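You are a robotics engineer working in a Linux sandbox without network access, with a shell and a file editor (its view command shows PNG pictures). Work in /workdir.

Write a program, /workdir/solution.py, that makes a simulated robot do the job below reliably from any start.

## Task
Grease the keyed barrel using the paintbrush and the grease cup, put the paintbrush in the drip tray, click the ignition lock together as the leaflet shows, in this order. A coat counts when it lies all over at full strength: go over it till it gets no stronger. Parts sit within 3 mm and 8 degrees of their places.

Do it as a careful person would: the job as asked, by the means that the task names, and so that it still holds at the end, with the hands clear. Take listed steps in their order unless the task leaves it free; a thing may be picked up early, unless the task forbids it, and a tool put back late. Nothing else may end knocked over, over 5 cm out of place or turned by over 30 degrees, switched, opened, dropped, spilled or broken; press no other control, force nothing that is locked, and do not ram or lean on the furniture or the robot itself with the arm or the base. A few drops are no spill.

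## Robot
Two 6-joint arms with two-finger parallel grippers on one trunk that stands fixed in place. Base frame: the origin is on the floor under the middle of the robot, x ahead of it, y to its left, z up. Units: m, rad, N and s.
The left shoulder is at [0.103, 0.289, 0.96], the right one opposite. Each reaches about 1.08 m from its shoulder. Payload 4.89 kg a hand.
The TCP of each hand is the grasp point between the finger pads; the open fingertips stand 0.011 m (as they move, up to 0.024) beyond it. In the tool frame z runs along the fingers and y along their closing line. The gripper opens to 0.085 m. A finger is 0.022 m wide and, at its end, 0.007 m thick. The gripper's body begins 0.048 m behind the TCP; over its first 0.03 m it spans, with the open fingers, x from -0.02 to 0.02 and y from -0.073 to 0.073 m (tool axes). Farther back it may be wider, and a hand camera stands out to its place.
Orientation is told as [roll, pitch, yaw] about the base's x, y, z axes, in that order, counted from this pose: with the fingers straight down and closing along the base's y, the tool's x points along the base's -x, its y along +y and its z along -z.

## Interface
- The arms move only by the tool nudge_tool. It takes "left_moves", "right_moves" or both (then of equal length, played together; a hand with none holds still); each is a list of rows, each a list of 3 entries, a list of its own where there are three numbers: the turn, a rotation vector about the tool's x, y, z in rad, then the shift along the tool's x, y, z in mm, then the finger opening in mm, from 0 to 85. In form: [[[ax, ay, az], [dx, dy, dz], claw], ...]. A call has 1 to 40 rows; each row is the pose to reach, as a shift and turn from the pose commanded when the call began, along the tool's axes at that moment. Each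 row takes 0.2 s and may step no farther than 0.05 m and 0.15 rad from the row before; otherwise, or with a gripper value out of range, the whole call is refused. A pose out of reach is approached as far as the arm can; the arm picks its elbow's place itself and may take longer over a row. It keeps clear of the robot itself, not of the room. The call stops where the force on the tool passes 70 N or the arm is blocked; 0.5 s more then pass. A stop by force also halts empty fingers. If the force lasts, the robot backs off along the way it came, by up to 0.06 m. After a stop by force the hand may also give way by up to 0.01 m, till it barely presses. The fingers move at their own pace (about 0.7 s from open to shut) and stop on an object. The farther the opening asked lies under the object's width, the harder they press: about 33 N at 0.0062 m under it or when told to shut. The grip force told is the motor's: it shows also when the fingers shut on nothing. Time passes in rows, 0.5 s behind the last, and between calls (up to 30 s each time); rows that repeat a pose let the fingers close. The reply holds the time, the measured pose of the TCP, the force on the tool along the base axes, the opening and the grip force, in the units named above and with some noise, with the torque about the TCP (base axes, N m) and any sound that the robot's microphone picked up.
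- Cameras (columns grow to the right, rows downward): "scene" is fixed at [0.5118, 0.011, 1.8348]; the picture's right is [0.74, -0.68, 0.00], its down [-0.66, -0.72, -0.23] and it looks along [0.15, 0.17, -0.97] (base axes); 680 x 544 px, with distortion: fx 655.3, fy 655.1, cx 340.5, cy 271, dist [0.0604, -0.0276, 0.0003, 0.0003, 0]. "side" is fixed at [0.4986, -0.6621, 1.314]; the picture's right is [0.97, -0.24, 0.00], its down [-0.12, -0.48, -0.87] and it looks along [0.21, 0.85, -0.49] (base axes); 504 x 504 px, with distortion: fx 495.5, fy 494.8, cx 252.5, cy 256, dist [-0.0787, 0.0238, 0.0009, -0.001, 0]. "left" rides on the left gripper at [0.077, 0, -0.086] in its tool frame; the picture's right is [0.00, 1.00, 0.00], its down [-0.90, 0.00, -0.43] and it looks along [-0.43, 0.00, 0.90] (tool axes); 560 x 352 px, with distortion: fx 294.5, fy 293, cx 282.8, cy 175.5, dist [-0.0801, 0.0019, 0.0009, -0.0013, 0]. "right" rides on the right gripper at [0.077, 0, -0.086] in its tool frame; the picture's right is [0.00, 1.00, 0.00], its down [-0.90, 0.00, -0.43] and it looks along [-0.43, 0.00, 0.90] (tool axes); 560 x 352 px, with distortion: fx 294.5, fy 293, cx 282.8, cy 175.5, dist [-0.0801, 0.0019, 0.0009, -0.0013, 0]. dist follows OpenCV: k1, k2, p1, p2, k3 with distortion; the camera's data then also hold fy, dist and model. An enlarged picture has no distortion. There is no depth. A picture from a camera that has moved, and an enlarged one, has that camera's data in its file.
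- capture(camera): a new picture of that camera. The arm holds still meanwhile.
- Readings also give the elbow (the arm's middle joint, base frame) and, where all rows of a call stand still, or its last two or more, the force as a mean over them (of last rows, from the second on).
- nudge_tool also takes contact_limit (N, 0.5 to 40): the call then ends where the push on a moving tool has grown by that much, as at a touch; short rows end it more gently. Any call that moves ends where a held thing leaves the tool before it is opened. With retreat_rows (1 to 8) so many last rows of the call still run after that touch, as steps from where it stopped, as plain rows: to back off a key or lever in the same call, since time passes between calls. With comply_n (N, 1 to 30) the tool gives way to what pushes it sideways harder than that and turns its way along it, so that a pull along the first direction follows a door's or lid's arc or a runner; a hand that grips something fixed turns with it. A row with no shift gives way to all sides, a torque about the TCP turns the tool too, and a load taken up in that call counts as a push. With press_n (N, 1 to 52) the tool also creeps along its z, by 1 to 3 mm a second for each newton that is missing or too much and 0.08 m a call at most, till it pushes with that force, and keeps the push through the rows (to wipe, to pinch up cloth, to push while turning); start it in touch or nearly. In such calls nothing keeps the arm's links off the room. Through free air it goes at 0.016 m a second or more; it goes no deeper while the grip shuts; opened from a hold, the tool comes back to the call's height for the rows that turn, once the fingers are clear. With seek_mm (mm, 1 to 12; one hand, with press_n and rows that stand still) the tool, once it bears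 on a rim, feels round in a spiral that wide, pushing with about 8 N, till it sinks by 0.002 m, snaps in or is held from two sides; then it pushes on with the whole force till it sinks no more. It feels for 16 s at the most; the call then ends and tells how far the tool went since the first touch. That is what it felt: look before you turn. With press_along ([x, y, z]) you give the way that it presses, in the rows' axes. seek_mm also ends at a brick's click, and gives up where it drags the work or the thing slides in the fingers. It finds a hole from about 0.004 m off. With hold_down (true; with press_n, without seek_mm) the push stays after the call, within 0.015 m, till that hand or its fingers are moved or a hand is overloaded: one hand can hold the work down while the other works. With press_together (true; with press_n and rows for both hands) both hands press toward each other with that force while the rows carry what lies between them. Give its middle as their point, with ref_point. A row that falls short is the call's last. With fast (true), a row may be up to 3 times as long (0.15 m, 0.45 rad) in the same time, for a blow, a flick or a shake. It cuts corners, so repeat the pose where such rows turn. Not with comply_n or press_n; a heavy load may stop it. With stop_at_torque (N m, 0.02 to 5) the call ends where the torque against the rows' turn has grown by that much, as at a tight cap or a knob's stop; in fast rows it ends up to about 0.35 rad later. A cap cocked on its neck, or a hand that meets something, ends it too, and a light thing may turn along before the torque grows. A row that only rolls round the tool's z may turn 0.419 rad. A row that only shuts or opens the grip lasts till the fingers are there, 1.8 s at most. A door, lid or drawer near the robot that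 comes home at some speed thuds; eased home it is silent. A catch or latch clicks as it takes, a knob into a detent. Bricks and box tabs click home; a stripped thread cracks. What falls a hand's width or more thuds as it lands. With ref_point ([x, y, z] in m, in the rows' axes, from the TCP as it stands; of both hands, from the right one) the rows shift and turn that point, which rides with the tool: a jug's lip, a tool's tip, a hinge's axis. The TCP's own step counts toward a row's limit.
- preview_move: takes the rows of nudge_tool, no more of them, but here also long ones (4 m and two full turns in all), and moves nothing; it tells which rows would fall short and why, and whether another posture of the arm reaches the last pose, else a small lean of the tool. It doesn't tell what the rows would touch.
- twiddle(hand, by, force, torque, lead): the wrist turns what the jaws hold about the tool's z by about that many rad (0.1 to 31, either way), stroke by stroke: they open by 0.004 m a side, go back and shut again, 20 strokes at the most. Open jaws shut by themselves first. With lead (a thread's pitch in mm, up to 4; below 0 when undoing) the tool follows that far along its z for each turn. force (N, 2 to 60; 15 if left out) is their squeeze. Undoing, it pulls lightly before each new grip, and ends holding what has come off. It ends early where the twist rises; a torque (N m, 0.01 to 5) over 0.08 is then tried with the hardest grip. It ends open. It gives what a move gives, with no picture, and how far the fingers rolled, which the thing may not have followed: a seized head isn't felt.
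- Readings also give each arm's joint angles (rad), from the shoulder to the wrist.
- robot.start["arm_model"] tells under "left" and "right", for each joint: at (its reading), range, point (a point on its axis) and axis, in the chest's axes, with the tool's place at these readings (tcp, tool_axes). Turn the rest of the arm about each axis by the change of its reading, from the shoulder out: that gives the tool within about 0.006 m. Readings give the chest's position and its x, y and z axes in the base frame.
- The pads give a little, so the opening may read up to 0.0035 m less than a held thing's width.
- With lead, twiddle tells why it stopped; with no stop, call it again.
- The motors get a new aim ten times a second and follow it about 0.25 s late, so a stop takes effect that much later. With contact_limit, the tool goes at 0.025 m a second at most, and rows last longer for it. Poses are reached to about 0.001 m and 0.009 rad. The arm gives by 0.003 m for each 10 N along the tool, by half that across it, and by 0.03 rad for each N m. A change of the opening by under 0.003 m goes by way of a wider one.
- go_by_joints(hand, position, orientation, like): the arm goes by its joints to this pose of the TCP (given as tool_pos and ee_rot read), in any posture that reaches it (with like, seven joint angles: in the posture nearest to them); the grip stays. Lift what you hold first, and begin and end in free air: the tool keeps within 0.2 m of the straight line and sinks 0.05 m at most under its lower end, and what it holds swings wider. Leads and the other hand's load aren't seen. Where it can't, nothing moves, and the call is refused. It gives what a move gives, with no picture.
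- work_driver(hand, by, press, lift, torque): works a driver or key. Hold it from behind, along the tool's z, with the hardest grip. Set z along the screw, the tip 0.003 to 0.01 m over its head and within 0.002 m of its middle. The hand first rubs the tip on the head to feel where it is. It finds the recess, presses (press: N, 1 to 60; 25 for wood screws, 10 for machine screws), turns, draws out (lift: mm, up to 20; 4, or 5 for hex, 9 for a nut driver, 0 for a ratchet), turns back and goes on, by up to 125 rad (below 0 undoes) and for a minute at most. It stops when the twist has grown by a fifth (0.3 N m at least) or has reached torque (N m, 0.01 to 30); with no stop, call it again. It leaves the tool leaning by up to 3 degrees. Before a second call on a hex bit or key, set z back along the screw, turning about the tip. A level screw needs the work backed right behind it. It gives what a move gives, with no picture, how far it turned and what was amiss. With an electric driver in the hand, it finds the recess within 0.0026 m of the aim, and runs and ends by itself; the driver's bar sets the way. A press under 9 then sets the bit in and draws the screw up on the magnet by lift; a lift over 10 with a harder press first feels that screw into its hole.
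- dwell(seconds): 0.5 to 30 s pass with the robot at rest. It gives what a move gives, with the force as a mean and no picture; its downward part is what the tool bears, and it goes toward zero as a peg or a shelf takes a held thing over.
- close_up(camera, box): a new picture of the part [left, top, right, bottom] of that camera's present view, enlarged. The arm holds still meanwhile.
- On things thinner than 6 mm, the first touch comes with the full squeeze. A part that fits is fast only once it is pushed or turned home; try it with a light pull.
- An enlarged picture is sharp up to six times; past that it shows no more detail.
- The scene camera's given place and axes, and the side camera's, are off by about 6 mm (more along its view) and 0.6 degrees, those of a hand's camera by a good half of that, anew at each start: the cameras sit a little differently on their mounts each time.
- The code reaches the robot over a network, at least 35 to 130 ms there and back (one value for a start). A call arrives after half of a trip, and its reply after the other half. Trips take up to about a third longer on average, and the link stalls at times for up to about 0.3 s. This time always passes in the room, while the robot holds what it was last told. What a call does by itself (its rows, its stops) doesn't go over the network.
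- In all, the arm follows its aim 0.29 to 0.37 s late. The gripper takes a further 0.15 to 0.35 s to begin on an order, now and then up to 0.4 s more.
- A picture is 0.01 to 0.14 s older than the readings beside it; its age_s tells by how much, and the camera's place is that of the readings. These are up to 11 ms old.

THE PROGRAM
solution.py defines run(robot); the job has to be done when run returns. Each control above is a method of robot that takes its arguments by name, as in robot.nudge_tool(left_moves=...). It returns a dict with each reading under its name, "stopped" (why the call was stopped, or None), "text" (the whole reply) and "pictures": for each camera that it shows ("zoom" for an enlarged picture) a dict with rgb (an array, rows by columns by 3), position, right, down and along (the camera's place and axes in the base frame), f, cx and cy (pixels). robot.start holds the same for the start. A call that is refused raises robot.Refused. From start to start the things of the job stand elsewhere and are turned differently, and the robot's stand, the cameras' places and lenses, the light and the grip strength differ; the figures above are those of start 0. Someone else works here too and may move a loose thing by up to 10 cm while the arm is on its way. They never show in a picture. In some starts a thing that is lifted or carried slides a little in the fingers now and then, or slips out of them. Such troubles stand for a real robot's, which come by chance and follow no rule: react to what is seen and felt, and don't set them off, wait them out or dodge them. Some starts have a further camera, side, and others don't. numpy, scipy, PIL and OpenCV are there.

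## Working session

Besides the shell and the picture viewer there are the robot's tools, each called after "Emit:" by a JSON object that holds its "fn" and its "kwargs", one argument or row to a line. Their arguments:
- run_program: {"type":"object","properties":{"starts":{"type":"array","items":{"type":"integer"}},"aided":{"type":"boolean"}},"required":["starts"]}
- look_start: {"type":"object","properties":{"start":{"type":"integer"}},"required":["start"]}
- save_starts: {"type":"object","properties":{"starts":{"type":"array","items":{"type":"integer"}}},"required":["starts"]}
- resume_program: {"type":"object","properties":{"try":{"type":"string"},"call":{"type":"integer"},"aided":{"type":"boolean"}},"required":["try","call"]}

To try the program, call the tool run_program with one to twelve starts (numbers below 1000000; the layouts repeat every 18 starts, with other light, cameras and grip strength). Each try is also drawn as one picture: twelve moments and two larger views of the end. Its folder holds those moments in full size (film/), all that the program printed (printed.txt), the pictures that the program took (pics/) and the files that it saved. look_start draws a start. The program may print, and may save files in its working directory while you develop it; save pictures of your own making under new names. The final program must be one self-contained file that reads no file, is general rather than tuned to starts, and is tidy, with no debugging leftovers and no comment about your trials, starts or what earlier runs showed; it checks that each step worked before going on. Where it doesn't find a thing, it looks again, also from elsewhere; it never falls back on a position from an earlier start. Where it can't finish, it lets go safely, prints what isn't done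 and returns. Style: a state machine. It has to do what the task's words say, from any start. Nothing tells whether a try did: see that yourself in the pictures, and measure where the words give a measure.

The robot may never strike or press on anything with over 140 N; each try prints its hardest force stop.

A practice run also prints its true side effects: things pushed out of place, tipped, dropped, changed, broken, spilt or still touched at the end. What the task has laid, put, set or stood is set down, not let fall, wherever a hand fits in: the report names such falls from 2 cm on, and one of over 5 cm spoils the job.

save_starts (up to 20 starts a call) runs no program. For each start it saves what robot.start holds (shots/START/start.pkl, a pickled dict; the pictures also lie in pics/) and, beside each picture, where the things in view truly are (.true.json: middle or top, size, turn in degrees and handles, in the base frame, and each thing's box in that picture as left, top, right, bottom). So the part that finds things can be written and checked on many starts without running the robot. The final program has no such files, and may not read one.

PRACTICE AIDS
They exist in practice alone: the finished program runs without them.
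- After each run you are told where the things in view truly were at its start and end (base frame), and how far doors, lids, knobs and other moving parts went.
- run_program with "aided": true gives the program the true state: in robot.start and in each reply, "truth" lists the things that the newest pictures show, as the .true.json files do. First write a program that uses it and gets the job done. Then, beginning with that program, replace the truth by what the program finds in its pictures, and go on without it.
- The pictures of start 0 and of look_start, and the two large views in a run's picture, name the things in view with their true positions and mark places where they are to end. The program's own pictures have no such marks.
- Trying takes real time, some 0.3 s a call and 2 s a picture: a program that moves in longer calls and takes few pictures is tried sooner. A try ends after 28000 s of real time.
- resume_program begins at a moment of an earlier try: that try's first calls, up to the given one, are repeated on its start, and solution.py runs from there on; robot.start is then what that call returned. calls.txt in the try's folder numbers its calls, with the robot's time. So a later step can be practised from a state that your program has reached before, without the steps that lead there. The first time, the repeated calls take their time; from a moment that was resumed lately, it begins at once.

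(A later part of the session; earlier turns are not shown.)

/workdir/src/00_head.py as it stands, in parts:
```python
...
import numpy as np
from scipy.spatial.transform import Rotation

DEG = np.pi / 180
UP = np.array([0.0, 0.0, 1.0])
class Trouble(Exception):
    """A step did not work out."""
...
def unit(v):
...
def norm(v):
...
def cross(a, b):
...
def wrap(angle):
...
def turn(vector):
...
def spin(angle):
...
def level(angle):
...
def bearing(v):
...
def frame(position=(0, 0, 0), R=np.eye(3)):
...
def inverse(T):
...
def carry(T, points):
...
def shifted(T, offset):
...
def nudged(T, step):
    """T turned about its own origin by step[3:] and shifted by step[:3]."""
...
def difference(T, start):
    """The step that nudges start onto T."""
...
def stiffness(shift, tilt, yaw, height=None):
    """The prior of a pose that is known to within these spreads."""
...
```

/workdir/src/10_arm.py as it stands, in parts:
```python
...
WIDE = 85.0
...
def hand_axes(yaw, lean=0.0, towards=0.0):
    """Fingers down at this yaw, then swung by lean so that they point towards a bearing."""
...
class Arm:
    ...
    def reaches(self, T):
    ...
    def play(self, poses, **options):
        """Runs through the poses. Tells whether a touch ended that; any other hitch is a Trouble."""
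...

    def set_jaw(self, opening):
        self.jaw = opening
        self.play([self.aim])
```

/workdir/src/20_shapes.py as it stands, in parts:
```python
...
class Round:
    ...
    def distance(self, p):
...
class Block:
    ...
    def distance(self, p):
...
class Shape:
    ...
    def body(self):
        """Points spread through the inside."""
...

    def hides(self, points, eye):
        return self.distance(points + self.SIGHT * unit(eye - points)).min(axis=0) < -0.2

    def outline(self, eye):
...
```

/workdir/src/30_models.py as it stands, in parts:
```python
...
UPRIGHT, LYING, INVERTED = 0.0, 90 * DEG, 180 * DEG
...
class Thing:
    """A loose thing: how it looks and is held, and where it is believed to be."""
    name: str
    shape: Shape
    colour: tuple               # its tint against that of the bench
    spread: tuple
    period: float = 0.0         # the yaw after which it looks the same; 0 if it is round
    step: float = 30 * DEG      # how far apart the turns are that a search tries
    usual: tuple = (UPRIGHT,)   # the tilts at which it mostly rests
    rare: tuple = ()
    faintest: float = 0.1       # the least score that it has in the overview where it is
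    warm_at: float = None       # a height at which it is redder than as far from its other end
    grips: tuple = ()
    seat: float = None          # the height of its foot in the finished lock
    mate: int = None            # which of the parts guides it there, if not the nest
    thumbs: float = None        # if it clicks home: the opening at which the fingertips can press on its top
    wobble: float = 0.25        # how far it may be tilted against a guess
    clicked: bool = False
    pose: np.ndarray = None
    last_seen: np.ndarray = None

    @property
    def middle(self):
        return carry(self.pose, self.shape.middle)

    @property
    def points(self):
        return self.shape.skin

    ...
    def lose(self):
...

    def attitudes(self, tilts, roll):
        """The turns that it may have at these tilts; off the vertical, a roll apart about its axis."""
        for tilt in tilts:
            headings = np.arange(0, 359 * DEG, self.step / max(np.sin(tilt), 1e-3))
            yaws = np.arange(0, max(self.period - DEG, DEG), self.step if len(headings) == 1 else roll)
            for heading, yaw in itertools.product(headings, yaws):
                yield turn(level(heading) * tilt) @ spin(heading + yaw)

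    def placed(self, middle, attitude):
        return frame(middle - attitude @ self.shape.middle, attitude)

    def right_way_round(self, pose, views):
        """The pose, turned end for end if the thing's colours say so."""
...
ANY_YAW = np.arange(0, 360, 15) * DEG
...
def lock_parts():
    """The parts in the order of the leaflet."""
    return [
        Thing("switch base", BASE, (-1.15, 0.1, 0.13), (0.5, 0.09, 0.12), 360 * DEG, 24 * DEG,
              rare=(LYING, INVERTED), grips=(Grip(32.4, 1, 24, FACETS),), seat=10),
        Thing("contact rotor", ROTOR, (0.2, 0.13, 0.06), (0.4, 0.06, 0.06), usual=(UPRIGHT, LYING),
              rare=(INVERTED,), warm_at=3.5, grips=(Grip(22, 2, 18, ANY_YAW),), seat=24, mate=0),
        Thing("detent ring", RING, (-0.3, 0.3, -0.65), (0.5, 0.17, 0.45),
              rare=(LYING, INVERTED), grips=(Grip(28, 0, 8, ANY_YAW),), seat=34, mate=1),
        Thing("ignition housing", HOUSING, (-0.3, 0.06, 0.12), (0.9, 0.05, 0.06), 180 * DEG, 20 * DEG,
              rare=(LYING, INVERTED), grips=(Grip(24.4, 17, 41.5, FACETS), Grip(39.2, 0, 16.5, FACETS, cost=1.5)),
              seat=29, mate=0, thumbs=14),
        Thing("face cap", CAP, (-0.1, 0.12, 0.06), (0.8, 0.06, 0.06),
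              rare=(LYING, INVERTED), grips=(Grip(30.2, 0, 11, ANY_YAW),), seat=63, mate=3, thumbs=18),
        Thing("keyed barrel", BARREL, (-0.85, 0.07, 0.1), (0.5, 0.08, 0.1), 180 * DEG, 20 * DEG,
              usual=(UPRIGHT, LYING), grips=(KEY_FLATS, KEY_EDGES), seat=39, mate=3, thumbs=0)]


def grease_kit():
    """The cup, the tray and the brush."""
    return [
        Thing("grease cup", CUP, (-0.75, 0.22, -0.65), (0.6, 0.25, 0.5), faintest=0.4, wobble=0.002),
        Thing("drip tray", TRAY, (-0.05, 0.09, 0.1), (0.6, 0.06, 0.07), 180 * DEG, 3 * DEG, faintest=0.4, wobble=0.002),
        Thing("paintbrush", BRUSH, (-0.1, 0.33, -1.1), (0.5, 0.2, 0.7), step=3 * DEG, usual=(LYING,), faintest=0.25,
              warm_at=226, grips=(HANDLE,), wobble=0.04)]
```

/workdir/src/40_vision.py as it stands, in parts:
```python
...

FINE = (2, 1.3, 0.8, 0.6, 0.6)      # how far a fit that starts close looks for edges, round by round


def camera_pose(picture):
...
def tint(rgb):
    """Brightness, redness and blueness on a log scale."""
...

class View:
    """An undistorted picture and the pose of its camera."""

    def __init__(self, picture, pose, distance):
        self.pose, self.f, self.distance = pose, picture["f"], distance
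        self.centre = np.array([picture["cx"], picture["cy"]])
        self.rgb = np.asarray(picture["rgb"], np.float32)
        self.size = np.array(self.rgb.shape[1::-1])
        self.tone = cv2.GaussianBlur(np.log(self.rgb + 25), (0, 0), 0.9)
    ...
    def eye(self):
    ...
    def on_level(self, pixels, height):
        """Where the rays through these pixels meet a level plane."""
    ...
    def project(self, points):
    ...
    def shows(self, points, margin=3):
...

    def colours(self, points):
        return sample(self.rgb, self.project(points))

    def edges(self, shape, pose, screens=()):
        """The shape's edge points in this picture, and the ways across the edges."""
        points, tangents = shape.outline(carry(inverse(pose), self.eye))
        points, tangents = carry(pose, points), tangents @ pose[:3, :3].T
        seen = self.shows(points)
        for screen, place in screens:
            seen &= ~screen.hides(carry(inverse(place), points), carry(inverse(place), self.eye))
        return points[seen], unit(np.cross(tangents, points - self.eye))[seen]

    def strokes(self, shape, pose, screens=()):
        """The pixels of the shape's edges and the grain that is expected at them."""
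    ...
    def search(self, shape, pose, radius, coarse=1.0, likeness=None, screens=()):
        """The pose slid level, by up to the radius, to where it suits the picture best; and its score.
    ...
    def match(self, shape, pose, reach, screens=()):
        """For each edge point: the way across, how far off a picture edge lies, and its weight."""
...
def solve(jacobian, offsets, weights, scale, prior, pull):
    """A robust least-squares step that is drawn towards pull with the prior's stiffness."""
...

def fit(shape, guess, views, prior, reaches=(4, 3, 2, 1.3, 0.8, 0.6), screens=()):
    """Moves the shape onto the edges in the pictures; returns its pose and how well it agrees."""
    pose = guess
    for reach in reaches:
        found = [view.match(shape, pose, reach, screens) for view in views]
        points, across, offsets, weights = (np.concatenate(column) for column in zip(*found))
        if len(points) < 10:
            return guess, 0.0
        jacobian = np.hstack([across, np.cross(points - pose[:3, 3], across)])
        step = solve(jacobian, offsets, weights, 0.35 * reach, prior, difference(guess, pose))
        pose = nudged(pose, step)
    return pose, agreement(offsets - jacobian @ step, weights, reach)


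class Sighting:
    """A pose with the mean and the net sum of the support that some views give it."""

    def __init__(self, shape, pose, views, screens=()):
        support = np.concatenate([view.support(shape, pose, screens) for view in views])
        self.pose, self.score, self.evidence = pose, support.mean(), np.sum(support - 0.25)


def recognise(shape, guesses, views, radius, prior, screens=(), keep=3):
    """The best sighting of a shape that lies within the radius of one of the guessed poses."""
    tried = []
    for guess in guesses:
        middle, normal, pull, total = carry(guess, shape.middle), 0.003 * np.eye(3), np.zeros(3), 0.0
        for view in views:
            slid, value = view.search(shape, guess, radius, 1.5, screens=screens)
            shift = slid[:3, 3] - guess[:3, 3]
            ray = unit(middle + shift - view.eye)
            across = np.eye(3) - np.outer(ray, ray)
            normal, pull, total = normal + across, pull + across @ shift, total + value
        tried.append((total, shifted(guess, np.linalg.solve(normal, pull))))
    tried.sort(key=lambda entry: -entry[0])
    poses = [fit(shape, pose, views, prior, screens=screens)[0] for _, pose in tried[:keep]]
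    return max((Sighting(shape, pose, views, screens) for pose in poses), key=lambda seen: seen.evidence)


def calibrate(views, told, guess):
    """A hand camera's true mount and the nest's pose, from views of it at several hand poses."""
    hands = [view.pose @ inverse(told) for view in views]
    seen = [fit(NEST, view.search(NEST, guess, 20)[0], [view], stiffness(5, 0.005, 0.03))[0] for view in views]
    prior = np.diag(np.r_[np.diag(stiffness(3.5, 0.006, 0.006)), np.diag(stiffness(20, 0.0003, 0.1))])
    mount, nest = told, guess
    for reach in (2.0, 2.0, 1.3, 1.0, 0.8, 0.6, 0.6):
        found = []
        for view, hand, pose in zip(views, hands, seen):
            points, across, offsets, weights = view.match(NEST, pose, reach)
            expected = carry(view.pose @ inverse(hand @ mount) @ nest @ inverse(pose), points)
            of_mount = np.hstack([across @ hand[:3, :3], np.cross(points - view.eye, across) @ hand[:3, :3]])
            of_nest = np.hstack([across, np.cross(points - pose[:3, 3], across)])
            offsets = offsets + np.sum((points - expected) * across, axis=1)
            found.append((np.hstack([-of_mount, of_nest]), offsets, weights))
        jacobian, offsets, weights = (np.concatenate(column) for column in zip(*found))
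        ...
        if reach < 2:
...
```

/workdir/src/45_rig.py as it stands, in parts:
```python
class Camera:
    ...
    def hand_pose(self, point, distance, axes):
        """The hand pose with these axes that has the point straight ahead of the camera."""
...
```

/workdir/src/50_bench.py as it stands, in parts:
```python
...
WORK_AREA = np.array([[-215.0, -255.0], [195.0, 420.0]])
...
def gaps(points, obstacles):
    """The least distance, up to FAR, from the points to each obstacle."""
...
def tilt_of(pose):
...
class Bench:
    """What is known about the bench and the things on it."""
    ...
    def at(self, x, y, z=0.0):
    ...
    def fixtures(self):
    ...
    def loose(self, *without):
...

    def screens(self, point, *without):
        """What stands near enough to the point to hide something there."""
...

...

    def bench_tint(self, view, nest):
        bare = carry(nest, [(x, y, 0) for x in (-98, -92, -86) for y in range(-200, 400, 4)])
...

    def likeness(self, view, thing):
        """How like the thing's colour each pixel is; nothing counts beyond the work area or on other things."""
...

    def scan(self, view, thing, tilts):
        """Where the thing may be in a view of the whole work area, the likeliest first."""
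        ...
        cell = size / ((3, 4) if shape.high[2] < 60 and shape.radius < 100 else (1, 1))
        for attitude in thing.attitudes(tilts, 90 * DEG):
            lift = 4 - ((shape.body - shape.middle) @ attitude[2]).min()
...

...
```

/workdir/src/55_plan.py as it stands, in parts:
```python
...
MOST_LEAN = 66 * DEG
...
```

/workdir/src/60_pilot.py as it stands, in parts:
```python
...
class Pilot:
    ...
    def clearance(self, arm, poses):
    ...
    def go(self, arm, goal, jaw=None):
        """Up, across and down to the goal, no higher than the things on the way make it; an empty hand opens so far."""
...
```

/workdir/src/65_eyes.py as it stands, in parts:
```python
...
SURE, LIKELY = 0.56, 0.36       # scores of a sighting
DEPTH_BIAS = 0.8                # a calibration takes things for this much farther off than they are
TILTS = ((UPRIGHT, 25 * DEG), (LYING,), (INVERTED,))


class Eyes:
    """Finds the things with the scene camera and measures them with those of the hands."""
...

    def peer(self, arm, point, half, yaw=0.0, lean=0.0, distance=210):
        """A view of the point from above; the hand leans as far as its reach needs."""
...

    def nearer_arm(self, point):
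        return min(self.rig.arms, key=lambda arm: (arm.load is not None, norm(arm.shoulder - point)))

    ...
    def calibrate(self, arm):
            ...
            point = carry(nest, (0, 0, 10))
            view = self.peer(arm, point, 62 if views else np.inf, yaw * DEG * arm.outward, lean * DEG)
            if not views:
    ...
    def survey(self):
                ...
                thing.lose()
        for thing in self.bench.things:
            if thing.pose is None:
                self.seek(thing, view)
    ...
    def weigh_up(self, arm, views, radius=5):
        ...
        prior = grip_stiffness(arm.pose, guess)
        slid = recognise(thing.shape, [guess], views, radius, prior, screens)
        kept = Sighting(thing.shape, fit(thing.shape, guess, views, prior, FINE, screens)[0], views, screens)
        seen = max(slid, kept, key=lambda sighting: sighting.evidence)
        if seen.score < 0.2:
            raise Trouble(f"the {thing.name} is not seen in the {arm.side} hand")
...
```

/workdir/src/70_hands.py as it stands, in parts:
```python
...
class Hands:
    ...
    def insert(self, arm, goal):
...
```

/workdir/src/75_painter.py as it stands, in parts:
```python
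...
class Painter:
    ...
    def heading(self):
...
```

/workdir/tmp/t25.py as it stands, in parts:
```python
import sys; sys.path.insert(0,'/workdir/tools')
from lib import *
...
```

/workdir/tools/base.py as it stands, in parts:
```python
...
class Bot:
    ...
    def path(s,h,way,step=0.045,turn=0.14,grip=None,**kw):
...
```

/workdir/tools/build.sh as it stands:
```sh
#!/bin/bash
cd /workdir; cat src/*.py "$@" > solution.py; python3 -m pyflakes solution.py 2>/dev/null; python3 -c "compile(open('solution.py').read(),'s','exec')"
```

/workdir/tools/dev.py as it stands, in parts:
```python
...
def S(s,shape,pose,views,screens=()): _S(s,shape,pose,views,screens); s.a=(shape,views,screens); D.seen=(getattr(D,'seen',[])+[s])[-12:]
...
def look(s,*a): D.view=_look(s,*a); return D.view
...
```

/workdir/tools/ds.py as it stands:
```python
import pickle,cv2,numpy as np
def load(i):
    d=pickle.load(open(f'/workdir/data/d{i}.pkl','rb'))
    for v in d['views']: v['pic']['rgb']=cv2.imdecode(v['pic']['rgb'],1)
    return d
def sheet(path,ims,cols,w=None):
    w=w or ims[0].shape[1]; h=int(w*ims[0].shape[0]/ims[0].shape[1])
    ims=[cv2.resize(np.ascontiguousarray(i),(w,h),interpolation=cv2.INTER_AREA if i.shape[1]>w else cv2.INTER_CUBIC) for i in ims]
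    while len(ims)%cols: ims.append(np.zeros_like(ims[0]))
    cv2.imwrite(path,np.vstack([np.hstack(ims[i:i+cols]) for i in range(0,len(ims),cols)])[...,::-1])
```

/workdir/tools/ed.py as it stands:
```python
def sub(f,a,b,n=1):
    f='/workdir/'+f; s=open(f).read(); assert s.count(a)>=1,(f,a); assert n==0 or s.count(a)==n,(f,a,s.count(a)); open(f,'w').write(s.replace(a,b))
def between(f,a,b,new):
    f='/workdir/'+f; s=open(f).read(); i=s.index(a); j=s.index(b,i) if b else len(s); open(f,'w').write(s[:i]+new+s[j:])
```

```bash
cd /workdir; cp -r src /workdir/data/src_r25; cat > tmp/p1.py <<'E'
import sys; sys.path.insert(0,'/workdir/tools')
from ed import *
sub('src/00_head.py','from scipy.spatial','from scipy.linalg import block_diag\nfrom scipy.spatial')
between('src/10_arm.py','    def set_jaw(','\n\n\n' if 0 else None,'''    def set_jaw(self, opening):
        """Opens or shuts the fingers and waits till they are at rest."""
        self.jaw = opening
        self.play([self.aim])
        for _ in range(3):
            last = self.opening
            self.play([self.aim])
            if abs(self.opening - last) < 0.6:
                break

''')
sub('src/20_shapes.py','''    def hides(self, points, eye):
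        return self.distance(points + self.SIGHT * unit(eye - points)).min(axis=0) < -0.2
''','''    def hides(self, points, eye, flare=0.0):
        """Whether the lines of sight, which flare by this angle, run into the body."""
        return (self.distance(points + self.SIGHT * unit(eye - points)) - flare * self.SIGHT[..., 0]).min(axis=0) < -0.2
''')
sub('src/40_vision.py','''    def colours(self, points):''','''    def sees(self, points, screens):
        return self.shows(points) & in_sight(points, self.eye, screens)

    def colours(self, points):''')
sub('src/40_vision.py','''        seen = self.shows(points)
        for screen, place in screens:
            seen &= ~screen.hides(carry(inverse(place), points), carry(inverse(place), self.eye))
''','''        seen = self.sees(points, screens)
''')
sub('src/40_vision.py','''class View:''','''def in_sight(points, eye, screens):
    """Which points none of the screens, pairs of shape and pose, hides from the eye."""
    seen = np.ones(len(points), bool)
    for screen, place in screens:
        seen &= ~screen.hides(carry(inverse(place), points), carry(inverse(place), eye), 0.04)
    return seen


class View:''')
sub('src/40_vision.py','''FINE = (2, 1.3, 0.8, 0.6, 0.6)      # how far a fit that starts close looks for edges, round by round
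''','''FINE = (2, 1.3, 0.8, 0.6, 0.6)      # how far a fit that starts close looks for edges, round by round
VIEW_ERROR = 0.6                    # by about this much a view is out of place against the others
''')
between('src/40_vision.py','def fit(','class Sighting','''def fit(shape, guess, views, prior, reaches=(4, 3, 2, 1.3, 0.8, 0.6), screens=()):
    """The pose at which the shape lies on the edges in the pictures."""
    pose, errors = guess, np.zeros(3 * len(views))
    shares = np.kron(np.eye(len(views)) - 1 / len(views), np.eye(3)).reshape(len(views), 3, -1)
    prior = block_diag(prior, np.eye(len(errors)) / VIEW_ERROR ** 2)
    for reach in reaches:
        found = []
        for view, share in zip(views, shares):
            points, across, offsets, weights = view.match(shape, shifted(pose, share @ errors), reach, screens)
            found.append((np.hstack([across, np.cross(points - pose[:3, 3], across), across @ share]), offsets, weights))
        jacobian, offsets, weights = (np.concatenate(column) for column in zip(*found))
        if len(offsets) < 10:
            return guess
        step = solve(jacobian, offsets, weights, 0.35 * reach, prior, np.r_[difference(guess, pose), -errors])
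        pose, errors = nudged(pose, step[:6]), errors + step[6:]
    return pose


''')
import re
for f in ('40_vision','50_bench','65_eyes','70_hands'):
    s=open(f'/workdir/src/{f}.py').read(); out=''; i=0
    for m in re.finditer(r'(?<![\w.])(?<!def )fit\(',s):
        if m.start()<i: continue
        j=m.end(); d=1
        while d: d+={'(':1,')':-1}.get(s[j],0); j+=1
        assert s[j:j+3]=='[0]',(f,s[m.start():j+5])
        out+=s[i:j]; i=j+3
    open(f'/workdir/src/{f}.py','w').write(out+s[i:])
between('src/40_vision.py','def recognise(','def calibrate(','''def best_of(shape, poses, views, screens):
    return max((Sighting(shape, pose, views, screens) for pose in poses), key=lambda seen: seen.evidence)


def candidates(shape, guesses, views, radius, prior, screens, keep=3):
    """The likeliest poses of a shape that lies within the radius of one of the guessed poses."""
    tried = []
    for guess in guesses:
        middle, normal, pull, total = carry(guess, shape.middle), 0.003 * np.eye(3), np.zeros(3), 0.0
        for view in views:
            slid, value = view.search(shape, guess, radius, 1.5, screens=screens)
            shift = slid[:3, 3] - guess[:3, 3]
            ray = unit(middle + shift - view.eye)
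            across = np.eye(3) - np.outer(ray, ray)
            normal, pull, total = normal + across, pull + across @ shift, total + value
        tried.append((total, shifted(guess, np.linalg.solve(normal, pull))))
    tried.sort(key=lambda entry: -entry[0])
    return [fit(shape, pose, views, prior, screens=screens) for _, pose in tried[:keep]]


def polish(thing, poses, views, prior, screens):
    """The best close fit from these poses; what is not round is also tried turned a little about its axis."""
    shape = thing.shape
    seen = best_of(shape, [fit(shape, pose, views, prior, FINE, screens) for pose in poses], views, screens)
    if thing.period:
        turned = best_of(shape, [seen.pose @ frame(R=spin(yaw)) for yaw in np.arange(-6, 7) * 2.5 * DEG], views, screens)
        seen = best_of(shape, [seen.pose, fit(shape, turned.pose, views, prior, FINE, screens)], views, screens)
    return seen


''')
E
python3 tmp/p1.py; tail -5 src/10_arm.py; head -3 src/20_shapes.py; python3 - <<'E'
import pickle
M=pickle.load(open('/workdir/data/mosaics.pkl','rb')); print(type(M),len(M),[type(x) for x in M[0]], M[0][0].keys(), M[0][0]['rgb'].shape)
E
grep -n "def true_nest" -A4 tools/lib.py; ls runs/025_start16/pics | head -5;  ls runs/025_start16/pics | wc -l
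```

```text
            last = self.opening
            self.play([self.aim])
            if abs(self.opening - last) < 0.6:
                break

# ---------------------------------------------------------------- shapes

def line_samples(a, b, pitch):
<class 'list'> 18 [<class 'dict'>, <class 'numpy.ndarray'>, <class 'numpy.ndarray'>, <class 'dict'>] dict_keys(['rgb', 'f', 'cx', 'cy']) (1080, 780, 3)
73:def true_nest(d): return 1000*np.array(final_truth(d)['paintbrush']['centre'])+[124.95,76.9,-25]
74-def tiles(d): return [View(v['pic'],camera_pose(v['pic']),1100) for v in d['views'] if v['tag']=='tile']
000_left.json
000_left.png
000_right.json
000_right.png
000_scene.json
150
```

```bash
cd /workdir; cat > tmp/t31.py <<'E'
import sys; sys.path.insert(0,'/workdir/tools')
from lib import *
M=pickle.load(open('data/mosaics.pkl','rb'))
for i in range(18):
    pic,pose,nest,tr=M[i]; v=View(pic,pose,1100); b=Bench(); b.nest=nest if nest.shape==(4,4) else frame(nest)
    B=tint(cv2.GaussianBlur(v.rgb,(0,0),1.5))@(0,-1,1); B=B-np.median(B)
    (x0,y0),(x1,y1)=WORK_AREA; m=np.zeros(B.shape,np.float32); cv2.fillConvexPoly(m,v.project([b.at(x0,y0),b.at(x1,y0),b.at(x1,y1),b.at(x0,y1)]).astype(np.int32),1)
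    B=B*m; c=1000*np.array(tr['keyed barrel']['centre']); out=[]
    for k in range(3):
        _,val,_,p=cv2.minMaxLoc(B); P=v.on_level(p,c[2]); out.append(f'{val:.2f} d{norm(P-c):.0f} {(P-b.nest[:3,3])[:2].round()}'); cv2.circle(B,p,30,0,-1)
    print(i,tr['keyed barrel'].get('tilt'),out)
E
python3 tmp/t31.py
```

```text
0 0 ['0.45 d201 [146. 385.]', '0.23 d207 [-1.  7.]', '0.22 d243 [  4. -30.]']
1 0 ['0.45 d421 [147. 390.]', '0.32 d9 [-146.   76.]', '0.23 d174 [ 6. -3.]']
2 0 ['0.47 d407 [153. 391.]', '0.43 d10 [-173.  133.]', '0.24 d214 [-3.  7.]']
3 0 ['0.52 d9 [110. 160.]', '0.44 d230 [148. 394.]', '0.24 d202 [ 6. -3.]']
4 0 ['0.51 d10 [138. 199.]', '0.46 d186 [148. 391.]', '0.23 d244 [-2. 12.]']
5 96 ['1.01 d6 [-7.  4.]', '0.45 d417 [153. 393.]', '0.23 d38 [-17. -29.]']
6 0 ['0.47 d567 [152. 391.]', '0.28 d8 [-201.  -62.]', '0.25 d206 [  4. -10.]']
7 0 ['0.49 d8 [33. 46.]', '0.44 d353 [144. 386.]', '0.23 d63 [ 4. -3.]']
8 0 ['0.46 d6 [101. 147.]', '0.43 d257 [152. 398.]', '0.25 d216 [  2. -45.]']
9 0 ['0.45 d212 [146. 387.]', '0.39 d10 [ 61. 182.]', '0.23 d201 [ 6. -1.]']
10 0 ['0.46 d407 [148. 395.]', '0.36 d9 [-121.   79.]', '0.24 d149 [ 6. -8.]']
11 88 ['1.00 d2 [70. 27.]', '0.43 d377 [153. 394.]', '0.22 d66 [ 4. 11.]']
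12 0 ['0.45 d435 [148. 393.]', '0.31 d9 [-169.   86.]', '0.23 d197 [6. 0.]']
13 0 ['0.45 d332 [146. 392.]', '0.39 d8 [-135.  202.]', '0.23 d252 [ -1. -10.]']
14 0 ['0.45 d413 [149. 392.]', '0.22 d208 [-20.  29.]', '0.22 d230 [-4. 13.]']
15 0 ['0.46 d393 [145. 389.]', '0.37 d8 [-48.  38.]', '0.23 d66 [ 5. -3.]']
16 0 ['0.45 d653 [148. 391.]', '0.30 d7 [-187. -173.]', '0.24 d239 [ -2. -14.]']
17 0 ['0.46 d502 [152. 399.]', '0.35 d8 [-64. -63.]', '0.24 d88 [-2. 10.]']
```

```bash
cd /workdir; cat > tmp/p2.py <<'E'
import sys; sys.path.insert(0,'/workdir/tools')
from ed import *
between('src/50_bench.py','    def likeness(','    def scan(','''    def tints(self, view):
        return tint(cv2.GaussianBlur(view.rgb, (0, 0), 1)) - self.bench_tint(view, self.nest)

    def mask(self, view, thing):
        """How far each pixel counts in a search for the thing: not beyond the work area, and little on other things."""
        (x0, y0), (x1, y1) = WORK_AREA
        areas = [([self.at(x0, y0), self.at(x1, y0), self.at(x1, y1), self.at(x0, y1)], 1.0),
                 ([self.at(85, 300), self.at(x1, 300), self.at(x1, y1), self.at(85, y1)], 0.3)]
        areas += [(carry(other.pose, other.points), 0.3) for other in self.loose(thing, self.tray)]
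        mask = np.zeros(view.rgb.shape[:2], np.float32)
        for points, value in areas:
            cv2.fillConvexPoly(mask, cv2.convexHull(view.project(points).astype(np.int32)), value)
        return mask

    def likeness(self, view, thing):
        """How like the thing's colour each pixel is."""
        off = (self.tints(view) - thing.colour) / thing.spread
        return (self.mask(view, thing) / (1 + np.sum(off ** 2, axis=2) ** 2)).astype(np.float32)

    def blue_spots(self, view):
        """Where the barrel may be, going by its blue band."""
        _, blueness, _, pixel = cv2.minMaxLoc(self.tints(view) @ (0, -1, 1) * self.mask(view, self.barrel))
        return [self.barrel.placed(view.on_level(pixel, self.nest[2, 3] + 18), np.eye(3))] if blueness > 0.6 else []

''')
sub('src/50_bench.py','''    def bench_tint(self''','''    def oddness(self, thing, pose):
        """How far the thing would sink into something at this pose, or float over everything."""
        others = [(other.shape, other.pose) for other in self.loose(thing, *self.clashes(thing, pose))]
        return abs(gaps(carry(pose, thing.points), self.fixtures() + others).min())

    def clashes(self, thing, pose):
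        """The other things that are believed to be just where the thing would be at this pose."""
        middle = carry(pose, thing.shape.middle)
        return [other for other in self.loose(thing, self.tray, *self.fitted) if norm(other.middle - middle) < 12
                or thing.shape.distance(carry(inverse(pose), [other.middle]))[0] < 0]

    def bench_tint(self''')
sub('src/30_models.py','''    last_seen: np.ndarray = None
''','''    score: float = 0.0          # that of the sighting which gave the pose
    last_seen: np.ndarray = None
''')
between('src/65_eyes.py','    def peer(','    def nearer_arm','''    def vantage(self, arm, point, yaw, lean=0.0, distance=210):
        """A hand pose for a view of the point from above; the hand leans as far as its reach needs."""
        for lean in np.arange(lean, MOST_LEAN, 4 * DEG):
            axes = hand_axes(arm.heading(point) + yaw * arm.outward, lean, bearing(point - arm.shoulder))
            hand = arm.camera.hand_pose(point, distance, axes)
            hand = shifted(hand, UP * max(0, self.bench.nest[2, 3] + 120 - hand[2, 3]))
            if arm.reaches(hand):
                return hand
        raise Trouble("a place to look at is out of reach")

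    def vantages(self, arm, point, distance, screens):
        """Two hand poses, a quarter turn apart, from which little is hidden round the point."""
        around = point + 9 * np.array([level(angle) for angle in ANY_YAW[::3]])
        pairs = [[self.vantage(arm, point, (yaw + more) * DEG, distance=distance) for more in (0, 90)]
                 for yaw in (-60, -25, -95, 10, -130, 40)]

        def merit(pair):
            seen = sum(in_sight(around, carry(hand @ arm.camera.mount, (0, 0, 0)), screens).mean() for hand in pair)
            return round(2 * seen) if self.pilot.clearance(arm, pair) > 8 else 0

        return max(pairs, key=merit)

    def peer(self, arm, hand, point, half):
        self.pilot.go(arm, hand, WIDE)
        return arm.camera.look(point, half)

''')
sub('src/65_eyes.py','''self.peer(arm, point, 62 if views else np.inf, yaw * DEG * arm.outward, lean * DEG)''','''self.peer(arm, self.vantage(arm, point, yaw * DEG, lean * DEG), point, 62 if views else np.inf)''')
between('src/65_eyes.py','        for thing in self.bench.things:\n            if thing.pose is None','    def screens(','''        for thing in 3 * self.bench.things:
            if thing.pose is None:
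                self.seek(thing, view)
        if len(self.bench.loose()) < len(self.bench.things):
            raise Trouble("two things cannot be told apart")

    def scan(self, view, thing, tilts, count):
        if thing is self.bench.barrel:
            yield from self.bench.blue_spots(view)
        yield from self.bench.scan(view, thing, tilts)[:count]

    def places(self, thing, overview):
        """Poses at which a lost thing may be: where it was, where the overview has its like, then from elsewhere."""
        if overview is None:
            yield thing.placed(thing.last_seen, np.eye(3))
            overview = self.overview()
        yield from self.scan(overview, thing, thing.usual, 4)
        if thing.last_seen is not None and thing in self.bench.parts:
            yield thing.placed(thing.last_seen, np.eye(3))
        yield from self.scan(overview, thing, thing.rare, 3)
        for y in (-170, 0, 170, 340):
            point = self.bench.at(-20, y)
            arm = self.nearer_arm(point)
            view = self.peer(arm, self.vantage(arm, point, 0.0, distance=380), point, np.inf)
            yield from self.scan(view, thing, thing.usual + thing.rare, 2)

    def seek(self, thing, overview=None):
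        """Inspects place after place till it is sure of the thing, or has tried enough to trust the likeliest."""
        best, tried = None, []
        for guess in self.places(thing, overview):
            middle = carry(guess, thing.shape.middle)
            if all(norm((middle - other)[:2]) > 12 for other in tried):
                tried.append(middle)
                seen = self.inspect(thing, guess)
                if seen.score > (best.score if best else LIKELY):
                    best = seen
                if best and (best.score > SURE or len(tried) > 5 or thing not in self.bench.parts):
                    break
        if best is None:
            raise Trouble(f"the {thing.name} is not to be found")
        for other in self.bench.clashes(thing, best.pose):
            other.lose()
        thing.pose, thing.score = best.pose, best.score

    def inspect(self, thing, guess):
        """A sighting of the thing near a guessed pose, from two close views."""
        point = carry(guess, thing.shape.middle)
        arm, screens = self.nearer_arm(point), self.bench.screens(point, thing)
        views = [self.peer(arm, hand, point, min(thing.shape.radius + 16, 130))
                 for hand in self.vantages(arm, point, 210 if thing in self.bench.parts else 300, screens)]
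        return self.identify(thing, guess, views, screens, arm.camera.bench_tint)

    def identify(self, thing, guess, views, screens, bench_tint):
        """The thing's likeliest pose in the views; it scores less if it is odd, and 0 if it is something else."""
        shape, prior = thing.shape, stiffness(4, thing.wobble, 0.25, min(4, 75 * thing.wobble))

        def doubt(pose):
            return 0.04 * max(0, self.bench.oddness(thing, pose) - 2.5)

        if thing in self.bench.parts:
            point, poses = carry(guess, shape.middle), []
            for tilts in TILTS:
                guesses = [thing.placed(point, turned) for turned in thing.attitudes(tilts, 30 * DEG)]
                poses += candidates(shape, guesses, views, max(16, 0.9 * shape.radius), prior, screens)
        else:
            poses = [fit(shape, guess, views, prior, screens=screens)]
        rough = max((Sighting(shape, pose, views, screens, doubt(pose)) for pose in poses), key=lambda s: s.evidence)
        pose = thing.right_way_round(rough.pose, views)
        pose = polish(thing, [pose], views, prior, screens).pose if thing in self.bench.parts else pose
        seen, inside = Sighting(shape, pose, views, screens, doubt(pose)), carry(pose, shape.body)
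        colours = np.vstack([tint(view.colours(inside))[view.sees(inside, screens)] for view in views])
        off = (np.median(colours, axis=0) - bench_tint - thing.colour) / thing.spread if len(colours) else thing.colour * np.inf
        if off @ off > 4.5 or any(other.score > seen.score for other in self.bench.clashes(thing, pose)):
            seen.score = 0.0
        return seen

''')
sub('src/65_eyes.py',"""        off = (np.median(colours, axis=0) - bench_tint - thing.colour) / thing.spread if len(colours) else thing.colour * np.inf
        if off @ off > 4.5 or any(other.score > seen.score for other in self.bench.clashes(thing, pose)):
""","""        alike = len(colours) and norm((np.median(colours, axis=0) - bench_tint - thing.colour) / thing.spread) < 2.2
        if not alike or any(other.score > seen.score for other in self.bench.clashes(thing, pose)):
""")
between('src/40_vision.py','class Sighting','def best_of','''class Sighting:
    """A pose with the mean and the net sum of the support that some views give it, less any doubt."""

    def __init__(self, shape, pose, views, screens, doubt=0.0):
        support = np.concatenate([view.support(shape, pose, screens) for view in views]) - doubt
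        self.pose, self.score, self.evidence = pose, support.mean(), np.sum(support - 0.25)


''')
sub('src/65_eyes.py','''        poses = [fit(thing.shape, pose, views, prior, FINE, screens) for pose in (thing.pose, slid)]
        seen = max((Sighting(thing.shape, pose, views, screens) for pose in poses), key=lambda s: s.evidence)
''','''        seen = polish(thing, [thing.pose, slid], views, prior, screens)
''')
sub('src/65_eyes.py','''        slid = recognise(thing.shape, [guess], views, radius, prior, screens)
        kept = Sighting(thing.shape, fit(thing.shape, guess, views, prior, FINE, screens), views, screens)
        seen = max(slid, kept, key=lambda sighting: sighting.evidence)
''','''        slid = candidates(thing.shape, [guess], views, radius, prior, screens)
        seen = polish(thing, [guess, *slid], views, prior, screens)
''')
E
python3 tmp/p2.py; tools/build.sh
cat > tmp/t32.py <<'E'
import sys,time; sys.path.insert(0,'/workdir/tmp')
from t30 import *
np.set_printoptions(precision=1,suppress=True,linewidth=200)
NAMES={'cup':0,'tray':1,'rush':2,'base':3,'otor':4,'ring':5,'sing':6,'cap':7,'rrel':8}
def centre_point(vs):
    A=np.zeros((3,3)); b=np.zeros(3)
    for v in vs:
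        r=unit(v.on_level(v.size/2,750)-v.eye); P=np.eye(3)-np.outer(r,r); A+=P; b+=P@v.eye
    return np.linalg.solve(A,b)
for s in sys.argv[1:]:
    R=pickle.load(open(f'data/r25/rec{s}.pkl','rb')); b=Bench(); e=Eyes(None,b,None); b.nest=R[0]['nest']; n=0
    for r in R:
        if not r['tag'].startswith('ins_'): 
            if r['tag'].startswith('wei'): b.things[NAMES[r['tag'][4:]]].pose=None
            continue
        th=b.things[NAMES[r['tag'][4:]]]; vs=views(r)
        if th not in b.parts: th.pose=r['pose']; th.score=.8; continue
        n+=1
        if n>16: break
        p=centre_point(vs); t0=time.time(); old=th.pose; th.pose=None
        bt=np.array([np.median(tint(vs[0].rgb)[...,0]),-.17,-.1])
        seen=e.identify(th,th.placed(p,np.eye(3)),vs,b.screens(p,th),bt) if 0 else None
        sp=th.spread; th.spread=(9,9,9); seen=e.identify(th,th.placed(p,np.eye(3)),vs,b.screens(p,th),bt); th.spread=sp
        t=r['truth'][th.name]; er=carry(seen.pose,th.shape.middle)-1000*np.array(t['centre']); ok=norm(er)<4
        near=norm((p-1000*np.array(t['centre']))[:2])
        print(s,r['n'],th.name[-4:],'OK ' if ok else 'BAD',f"s{seen.score:.2f} odd{b.oddness(th,seen.pose):.1f} near{near:.0f} t{tilt_of(seen.pose)/DEG:.0f}/{t['tilt']}",(f"y{wrap(2*(bearing(seen.pose[:3,0])-(t['yaw']+90)*DEG))/2/DEG:.1f} " if th.period and t['tilt']<5 else '')+str(er) if ok else '',f'{time.time()-t0:.0f}s',flush=True)
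        th.pose=old
        if ok: th.pose,th.score=seen.pose,seen.score
E
export OMP_NUM_THREADS=1; (python3 tmp/t32.py 11 16 2 14 0 > tmp/o0 2>&1 &  python3 tmp/t32.py 3 5 4 13 9 > tmp/o1 2>&1; wait); cat tmp/o0 tmp/o1 | awk '$4=="BAD" || $3=="rrel" || $3=="sing" || substr($5,2)<0.62'
```

```text
11 54 sing OK  s0.63 odd0.2 near1 t0/0 y-0.1 [ 0.4 -0.3  1. ] 5s
11 59 sing BAD s0.07 odd7.0 near191 t87/0  5s
11 63 sing BAD s0.16 odd1.4 near247 t4/0  5s
11 67 sing BAD s0.25 odd0.2 near164 t87/0  5s
11 75 rrel BAD s0.24 odd1.5 near24 t178/88  4s
11 79 rrel BAD s0.17 odd0.3 near15 t28/88  4s
11 83 rrel BAD s0.21 odd0.7 near254 t27/88  5s
11 87 rrel BAD s0.30 odd1.6 near15 t28/88  5s
11 93 rrel BAD s0.16 odd4.5 near53 t85/88  5s
11 99 rrel BAD s0.20 odd3.8 near103 t91/88  5s
11 105 rrel BAD s0.25 odd1.6 near88 t22/88  4s
11 109 rrel BAD s0.01 odd1.0 near129 t88/88  4s
16 54 sing OK  s0.64 odd0.2 near1 t0/0 y0.1 [0.1 0.  0.4] 5s
16 62 rrel OK  s0.62 odd0.1 near0 t0/0 y-0.1 [-0.2 -0.2 -0.3] 5s
16 99 rrel BAD s0.19 odd1.0 near48 t23/94  4s
16 103 rrel BAD s0.15 odd0.3 near30 t93/94  5s
16 107 rrel BAD s0.34 odd2.0 near362 t24/94  4s
16 111 rrel BAD s0.13 odd4.8 near242 t26/94  5s
16 127 rrel BAD s0.00 odd5.7 near22 t90/94  4s
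16 132 rrel BAD s0.20 odd0.9 near30 t25/94  5s
16 136 rrel BAD s0.16 odd3.3 near362 t26/94  4s
16 140 rrel BAD s0.25 odd2.5 near242 t1/94  4s
2 53 sing OK  s0.72 odd0.6 near1 t0/0 y-0.3 [ 0.2 -0.2  0.4] 4s
2 57 sing BAD s-0.01 odd6.5 near391 t23/0  4s
2 61 sing BAD s0.00 odd7.1 near155 t88/0  4s
2 69 rrel OK  s0.67 odd0.4 near1 t0/0 y-0.4 [-0.3 -0.4 -0.3] 3s
14 53 sing OK  s0.70 odd0.7 near2 t0/0 y0.2 [0.1 0.  0.1] 4s
14 61 rrel OK  s0.64 odd0.5 near3 t0/0 y0.1 [ 0.5 -0.3 -0.6] 4s
14 104 otor BAD s0.19 odd1.4 near89 t36/0  1s
0 55 sing OK  s0.70 odd0.5 near3 t0/0 y0.2 [-0.2  0.   0.2] 4s
0 63 rrel OK  s0.64 odd1.3 near5 t0/0 y-0.2 [-0.5 -0.2  0.5] 4s
0 83 base BAD s0.65 odd0.5 near3 t1/0  4s
0 187 sing BAD s0.34 odd4.1 near67 t2/0  4s
0 191 sing OK  s0.70 odd0.5 near3 t0/0 y0.3 [-0.7 -0.1  0.2] 4s
3 52 otor BAD s0.30 odd4.5 near125 t100/90  1s
3 56 otor BAD s0.40 odd2.3 near157 t84/90  1s
3 60 otor BAD s0.44 odd5.5 near181 t15/90  1s
3 68 sing OK  s0.60 odd0.3 near3 t0/0 y-0.3 [-0.4  0.4  0.5] 5s
3 77  cap BAD s0.00 odd4.2 near176 t164/26  1s
3 81  cap BAD s0.46 odd1.4 near144 t92/26  1s
3 85  cap BAD s0.44 odd1.2 near278 t85/26  1s
3 89  cap BAD s0.42 odd0.4 near154 t93/26  1s
3 93  cap BAD s0.19 odd3.3 near86 t7/26  1s
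3 97 rrel OK  s0.62 odd0.1 near3 t0/0 y-0.5 [ 0.3 -0.2  0.1] 4s
3 129 otor BAD s0.00 odd2.6 near177 t12/90  1s
5 53 sing OK  s0.62 odd1.1 near2 t0/0 y0.1 [-0.4  0.3 -1.2] 5s
5 62 rrel BAD s0.26 odd4.5 near23 t88/96  5s
5 66 rrel BAD s0.22 odd3.0 near100 t25/96  4s
5 70 rrel BAD s0.29 odd0.1 near17 t86/96  5s
5 75 rrel BAD s-0.17 odd13.6 near5 t1/96  5s
5 81 rrel BAD s0.23 odd1.1 near38 t96/96  5s
5 101 rrel OK  s0.58 odd0.5 near1 t93/94 [0.  0.3 0.1] 5s
4 53 sing OK  s0.65 odd0.7 near2 t0/0 y-0.8 [ 0.3 -0.4 -0.6] 5s
4 57 sing BAD s0.09 odd3.0 near290 t5/0  5s
4 61 sing BAD s0.12 odd1.6 near443 t18/0  5s
4 70 rrel OK  s0.63 odd0.4 near3 t0/0 y-0.4 [-0.1 -0.1  0. ] 3s
13 54 sing OK  s0.73 odd0.7 near2 t18/17 [-0.3  0.  -0.5] 5s
13 62 rrel OK  s0.65 odd2.1 near4 t1/0 y0.8 [0. 0. 2.] 4s
13 83 base BAD s-0.03 odd12.0 near87 t92/0  6s
13 103 base BAD s0.39 odd3.9 near56 t20/0  4s
9 54 sing OK  s0.64 odd1.4 near3 t0/0 y0.1 [-0.4 -0.3 -1.8] 4s
9 62 rrel OK  s0.66 odd0.0 near3 t0/0 y-0.1 [-0.5  0.  -0.9] 3s
9 355 rrel OK  s0.69 odd0.4 near0 t0/0 y0.3 [ 0.3 -0.5 -1.3] 3s
9 425 rrel OK  s0.69 odd0.7 near1 t0/0 y1.0 [ 0.  -0.3 -1.6] 4s
```

```bash
cd /workdir; cat > tmp/p3.py <<'E'
import sys; sys.path.insert(0,'/workdir/tools')
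from ed import *
between('src/30_models.py','    def attitudes(','    def placed(','''    def attitudes(self, tilts, roll, slack):
        """The turns that it may have at these tilts: a roll apart about its axis, and with its ends a slack apart."""
        for tilt in tilts:
            count = max(1, round(2 * np.pi * self.shape.radius * math.sin(tilt) / slack))
            yaws = np.arange(0, max(self.period - DEG, DEG), self.step if count == 1 else roll)
            for heading, yaw in itertools.product(np.arange(count) * 2 * np.pi / count, yaws):
                yield turn(level(heading) * tilt) @ spin(heading + yaw)

''')
sub('src/30_models.py','''step: float = 30 * DEG      # how far apart the turns are that a search tries''','''step: float = 20 * DEG      # how far apart the yaws are that a search tries''')
sub('src/30_models.py','''360 * DEG, 24 * DEG,''','''360 * DEG,''')
sub('src/30_models.py','''180 * DEG, 20 * DEG,''','''180 * DEG,''',2)
sub('src/30_models.py','''step=3 * DEG, usual''','''usual''')
sub('src/50_bench.py','thing.attitudes(tilts, 90 * DEG)','thing.attitudes(tilts, 90 * DEG, 7 if shape.radius > 100 else 10)')
sub('src/65_eyes.py','''TILTS = ((UPRIGHT, 25 * DEG), (LYING,), (INVERTED,))
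''','')
between('src/65_eyes.py','        if thing in self.bench.parts:\n            point, poses','        seen, inside','''        def likeliest(tilts, roll, slack):
            guesses = [thing.placed(carry(guess, shape.middle), turned) for turned in thing.attitudes(tilts, roll, slack)]
            poses = candidates(shape, guesses, views, max(16, 0.9 * shape.radius), prior, screens)
            return [Sighting(shape, pose, views, screens, doubt(pose)) for pose in poses]

        if thing in self.bench.parts:
            found = likeliest((UPRIGHT, 25 * DEG), 30 * DEG, 9) + likeliest((INVERTED,), 30 * DEG, 9)
            if max(sighting.score for sighting in found) < SURE:
                found += likeliest((LYING,), 45 * DEG, 4.5)
            pose = thing.right_way_round(max(found, key=lambda sighting: sighting.evidence).pose, views)
            pose = polish(thing, [pose], views, prior, screens).pose
        else:
            pose = thing.right_way_round(fit(shape, guess, views, prior, screens=screens), views)
''')
E
python3 tmp/p3.py; tools/build.sh; sed -i 's/^        p=centre_point(vs); t0/        if norm((centre_point(vs)-1000*np.array(r["truth"][th.name]["centre"]))[:2])>40 and not FALSE: continue\n&/; s/^for s in sys.argv/FALSE=0\n&/' tmp/t32.py
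export OMP_NUM_THREADS=1; (python3 tmp/t32.py 11 16 2 14 0 > tmp/o0 2>&1 &  python3 tmp/t32.py 3 5 4 13 9 6 > tmp/o1 2>&1; wait); cat tmp/o0 tmp/o1 | awk '$4=="BAD" || ($3=="rrel" && $8!~/\/0/) || substr($5,2)<0.62 || $8!~/\/0/'
```

```text
11 71  cap OK  s0.85 odd0.0 near4 t16/16 [-0.2 -0.1  1.4] 1s
11 75 rrel BAD s0.33 odd3.1 near24 t92/88  6s
11 79 rrel OK  s0.46 odd0.7 near15 t88/88 [-0.2  0.2  1.6] 6s
11 87 rrel BAD s0.31 odd3.6 near15 t85/88  5s
16 103 rrel BAD s0.11 odd3.3 near30 t84/94  6s
16 127 rrel BAD s0.00 odd2.4 near22 t92/94  6s
16 132 rrel BAD s0.00 odd14.8 near30 t26/94  6s
2 49 ring OK  s0.86 odd1.2 near1 t28/29 [ 0.6  0.2 -0.6] 1s
2 65  cap OK  s0.89 odd0.1 near1 t28/28 [-0.   0.1 -0.1] 1s
14 49 ring OK  s0.84 odd0.4 near4 t19/18 [ 0.3 -0.4 -0.6] 1s
3 47 otor OK  s0.75 odd1.1 near1 t89/90 [ 0.1 -0.3  2. ] 1s
3 68 sing OK  s0.60 odd0.3 near3 t0/0 y-0.3 [-0.4  0.4  0.5] 3s
3 72  cap OK  s0.88 odd0.3 near1 t25/26 [ 0.5 -0.1  1. ] 1s
3 134 otor OK  s0.76 odd1.0 near2 t85/90 [ 0.  -0.9  2.4] 1s
5 45 otor OK  s0.70 odd0.6 near1 t90/90 [-0.3  0.5  0.8] 1s
5 62 rrel BAD s0.27 odd4.5 near23 t88/96  6s
5 70 rrel BAD s0.27 odd0.4 near17 t87/96  6s
5 75 rrel BAD s0.27 odd4.5 near5 t93/96  5s
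5 81 rrel BAD s0.27 odd1.4 near38 t95/96  6s
5 101 rrel OK  s0.58 odd0.5 near1 t92/94 [-0.   0.2  0. ] 6s
13 54 sing OK  s0.73 odd0.7 near2 t18/17 [-0.3  0.  -0.5] 3s
9 45 otor OK  s0.71 odd0.1 near1 t91/90 [ 0.2 -0.4 -0.4] 1s
9 58  cap OK  s0.76 odd0.1 near7 t17/17 [0.4 0.2 0.2] 1s
6 46 otor OK  s0.74 odd0.6 near2 t90/89 [-0.5  0.1  1. ] 1s
```

```bash
cd /workdir; cat > tmp/t33.py <<'E'
import sys,time; sys.path.insert(0,'/workdir/tmp'); sys.path.insert(0,'/workdir/tools')
from lib import *
from t30 import views
def rec(s,n): return [r for r in pickle.load(open(f'data/r25/rec{s}.pkl','rb')) if r['n']==n][0]
th=lock_parts()[-1]; ims=[]
for s,n in ((5,75),(11,75),(16,127),(5,101)):
    r=rec(s,n); vs=views(r); c=1000*np.array(r['truth'][th.name]['centre']); prior=stiffness(4,.25,.25,4)
    G=[th.placed(c,t) for t in th.attitudes((LYING,),45*DEG,4.5)]
    sc=[(sum(v.search(th.shape,g,2,1.5)[1] for v in vs),k) for k,g in enumerate(G)]; sc.sort(reverse=True)
    g=G[sc[0][1]]; p=fit(th.shape,g,vs,prior); S=Sighting(th.shape,p,vs,())
    wide=sorted([(round(sum(v.search(th.shape,g,29,1.5)[1] for v in vs),2),k) for k,g in enumerate(G)],reverse=True)
    print(s,n,[(round(a,2),k) for a,k in sc[:3]],f'{S.score:.2f}',wide[:8])
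    for v in vs:
        im=cv2.resize(v.rgb.astype(np.uint8),None,fx=1.5,fy=1.5); px,_=v.strokes(th.shape,p)
        for u,q in zip(px,v.support(th.shape,p)): cv2.circle(im,tuple(((u+.5)*1.5).astype(int)),2,(0,255,0) if q>.4 else (255,255,0) if q>0 else (255,0,0),-1)
        ims.append(im)
sheet('tmp/m.png',ims,2)
E
python3 tmp/t33.py
```

```text
5 75 [(0.87, 40), (0.81, 41), (0.7, 43)] 0.50 [(0.87, 40), (0.81, 41), (0.78, 177), (0.78, 176), (0.77, 172), (0.75, 173), (0.71, 43), (0.7, 178)]
11 75 [(0.77, 36), (0.62, 40), (0.61, 39)] 0.49 [(0.83, 36), (0.78, 41), (0.78, 40), (0.77, 44), (0.75, 45), (0.75, 43), (0.74, 48), (0.74, 37)]
16 127 [(0.9, 160), (0.79, 161), (0.79, 164)] 0.54 [(0.9, 160), (0.87, 124), (0.85, 136), (0.83, 141), (0.83, 140), (0.82, 132), (0.82, 128), (0.82, 120)]
5 101 [(0.96, 152), (0.92, 153), (0.79, 157)] 0.58 [(0.96, 152), (0.92, 153), (0.82, 155), (0.79, 157), (0.78, 148), (0.76, 156), (0.74, 149), (0.71, 159)]
```

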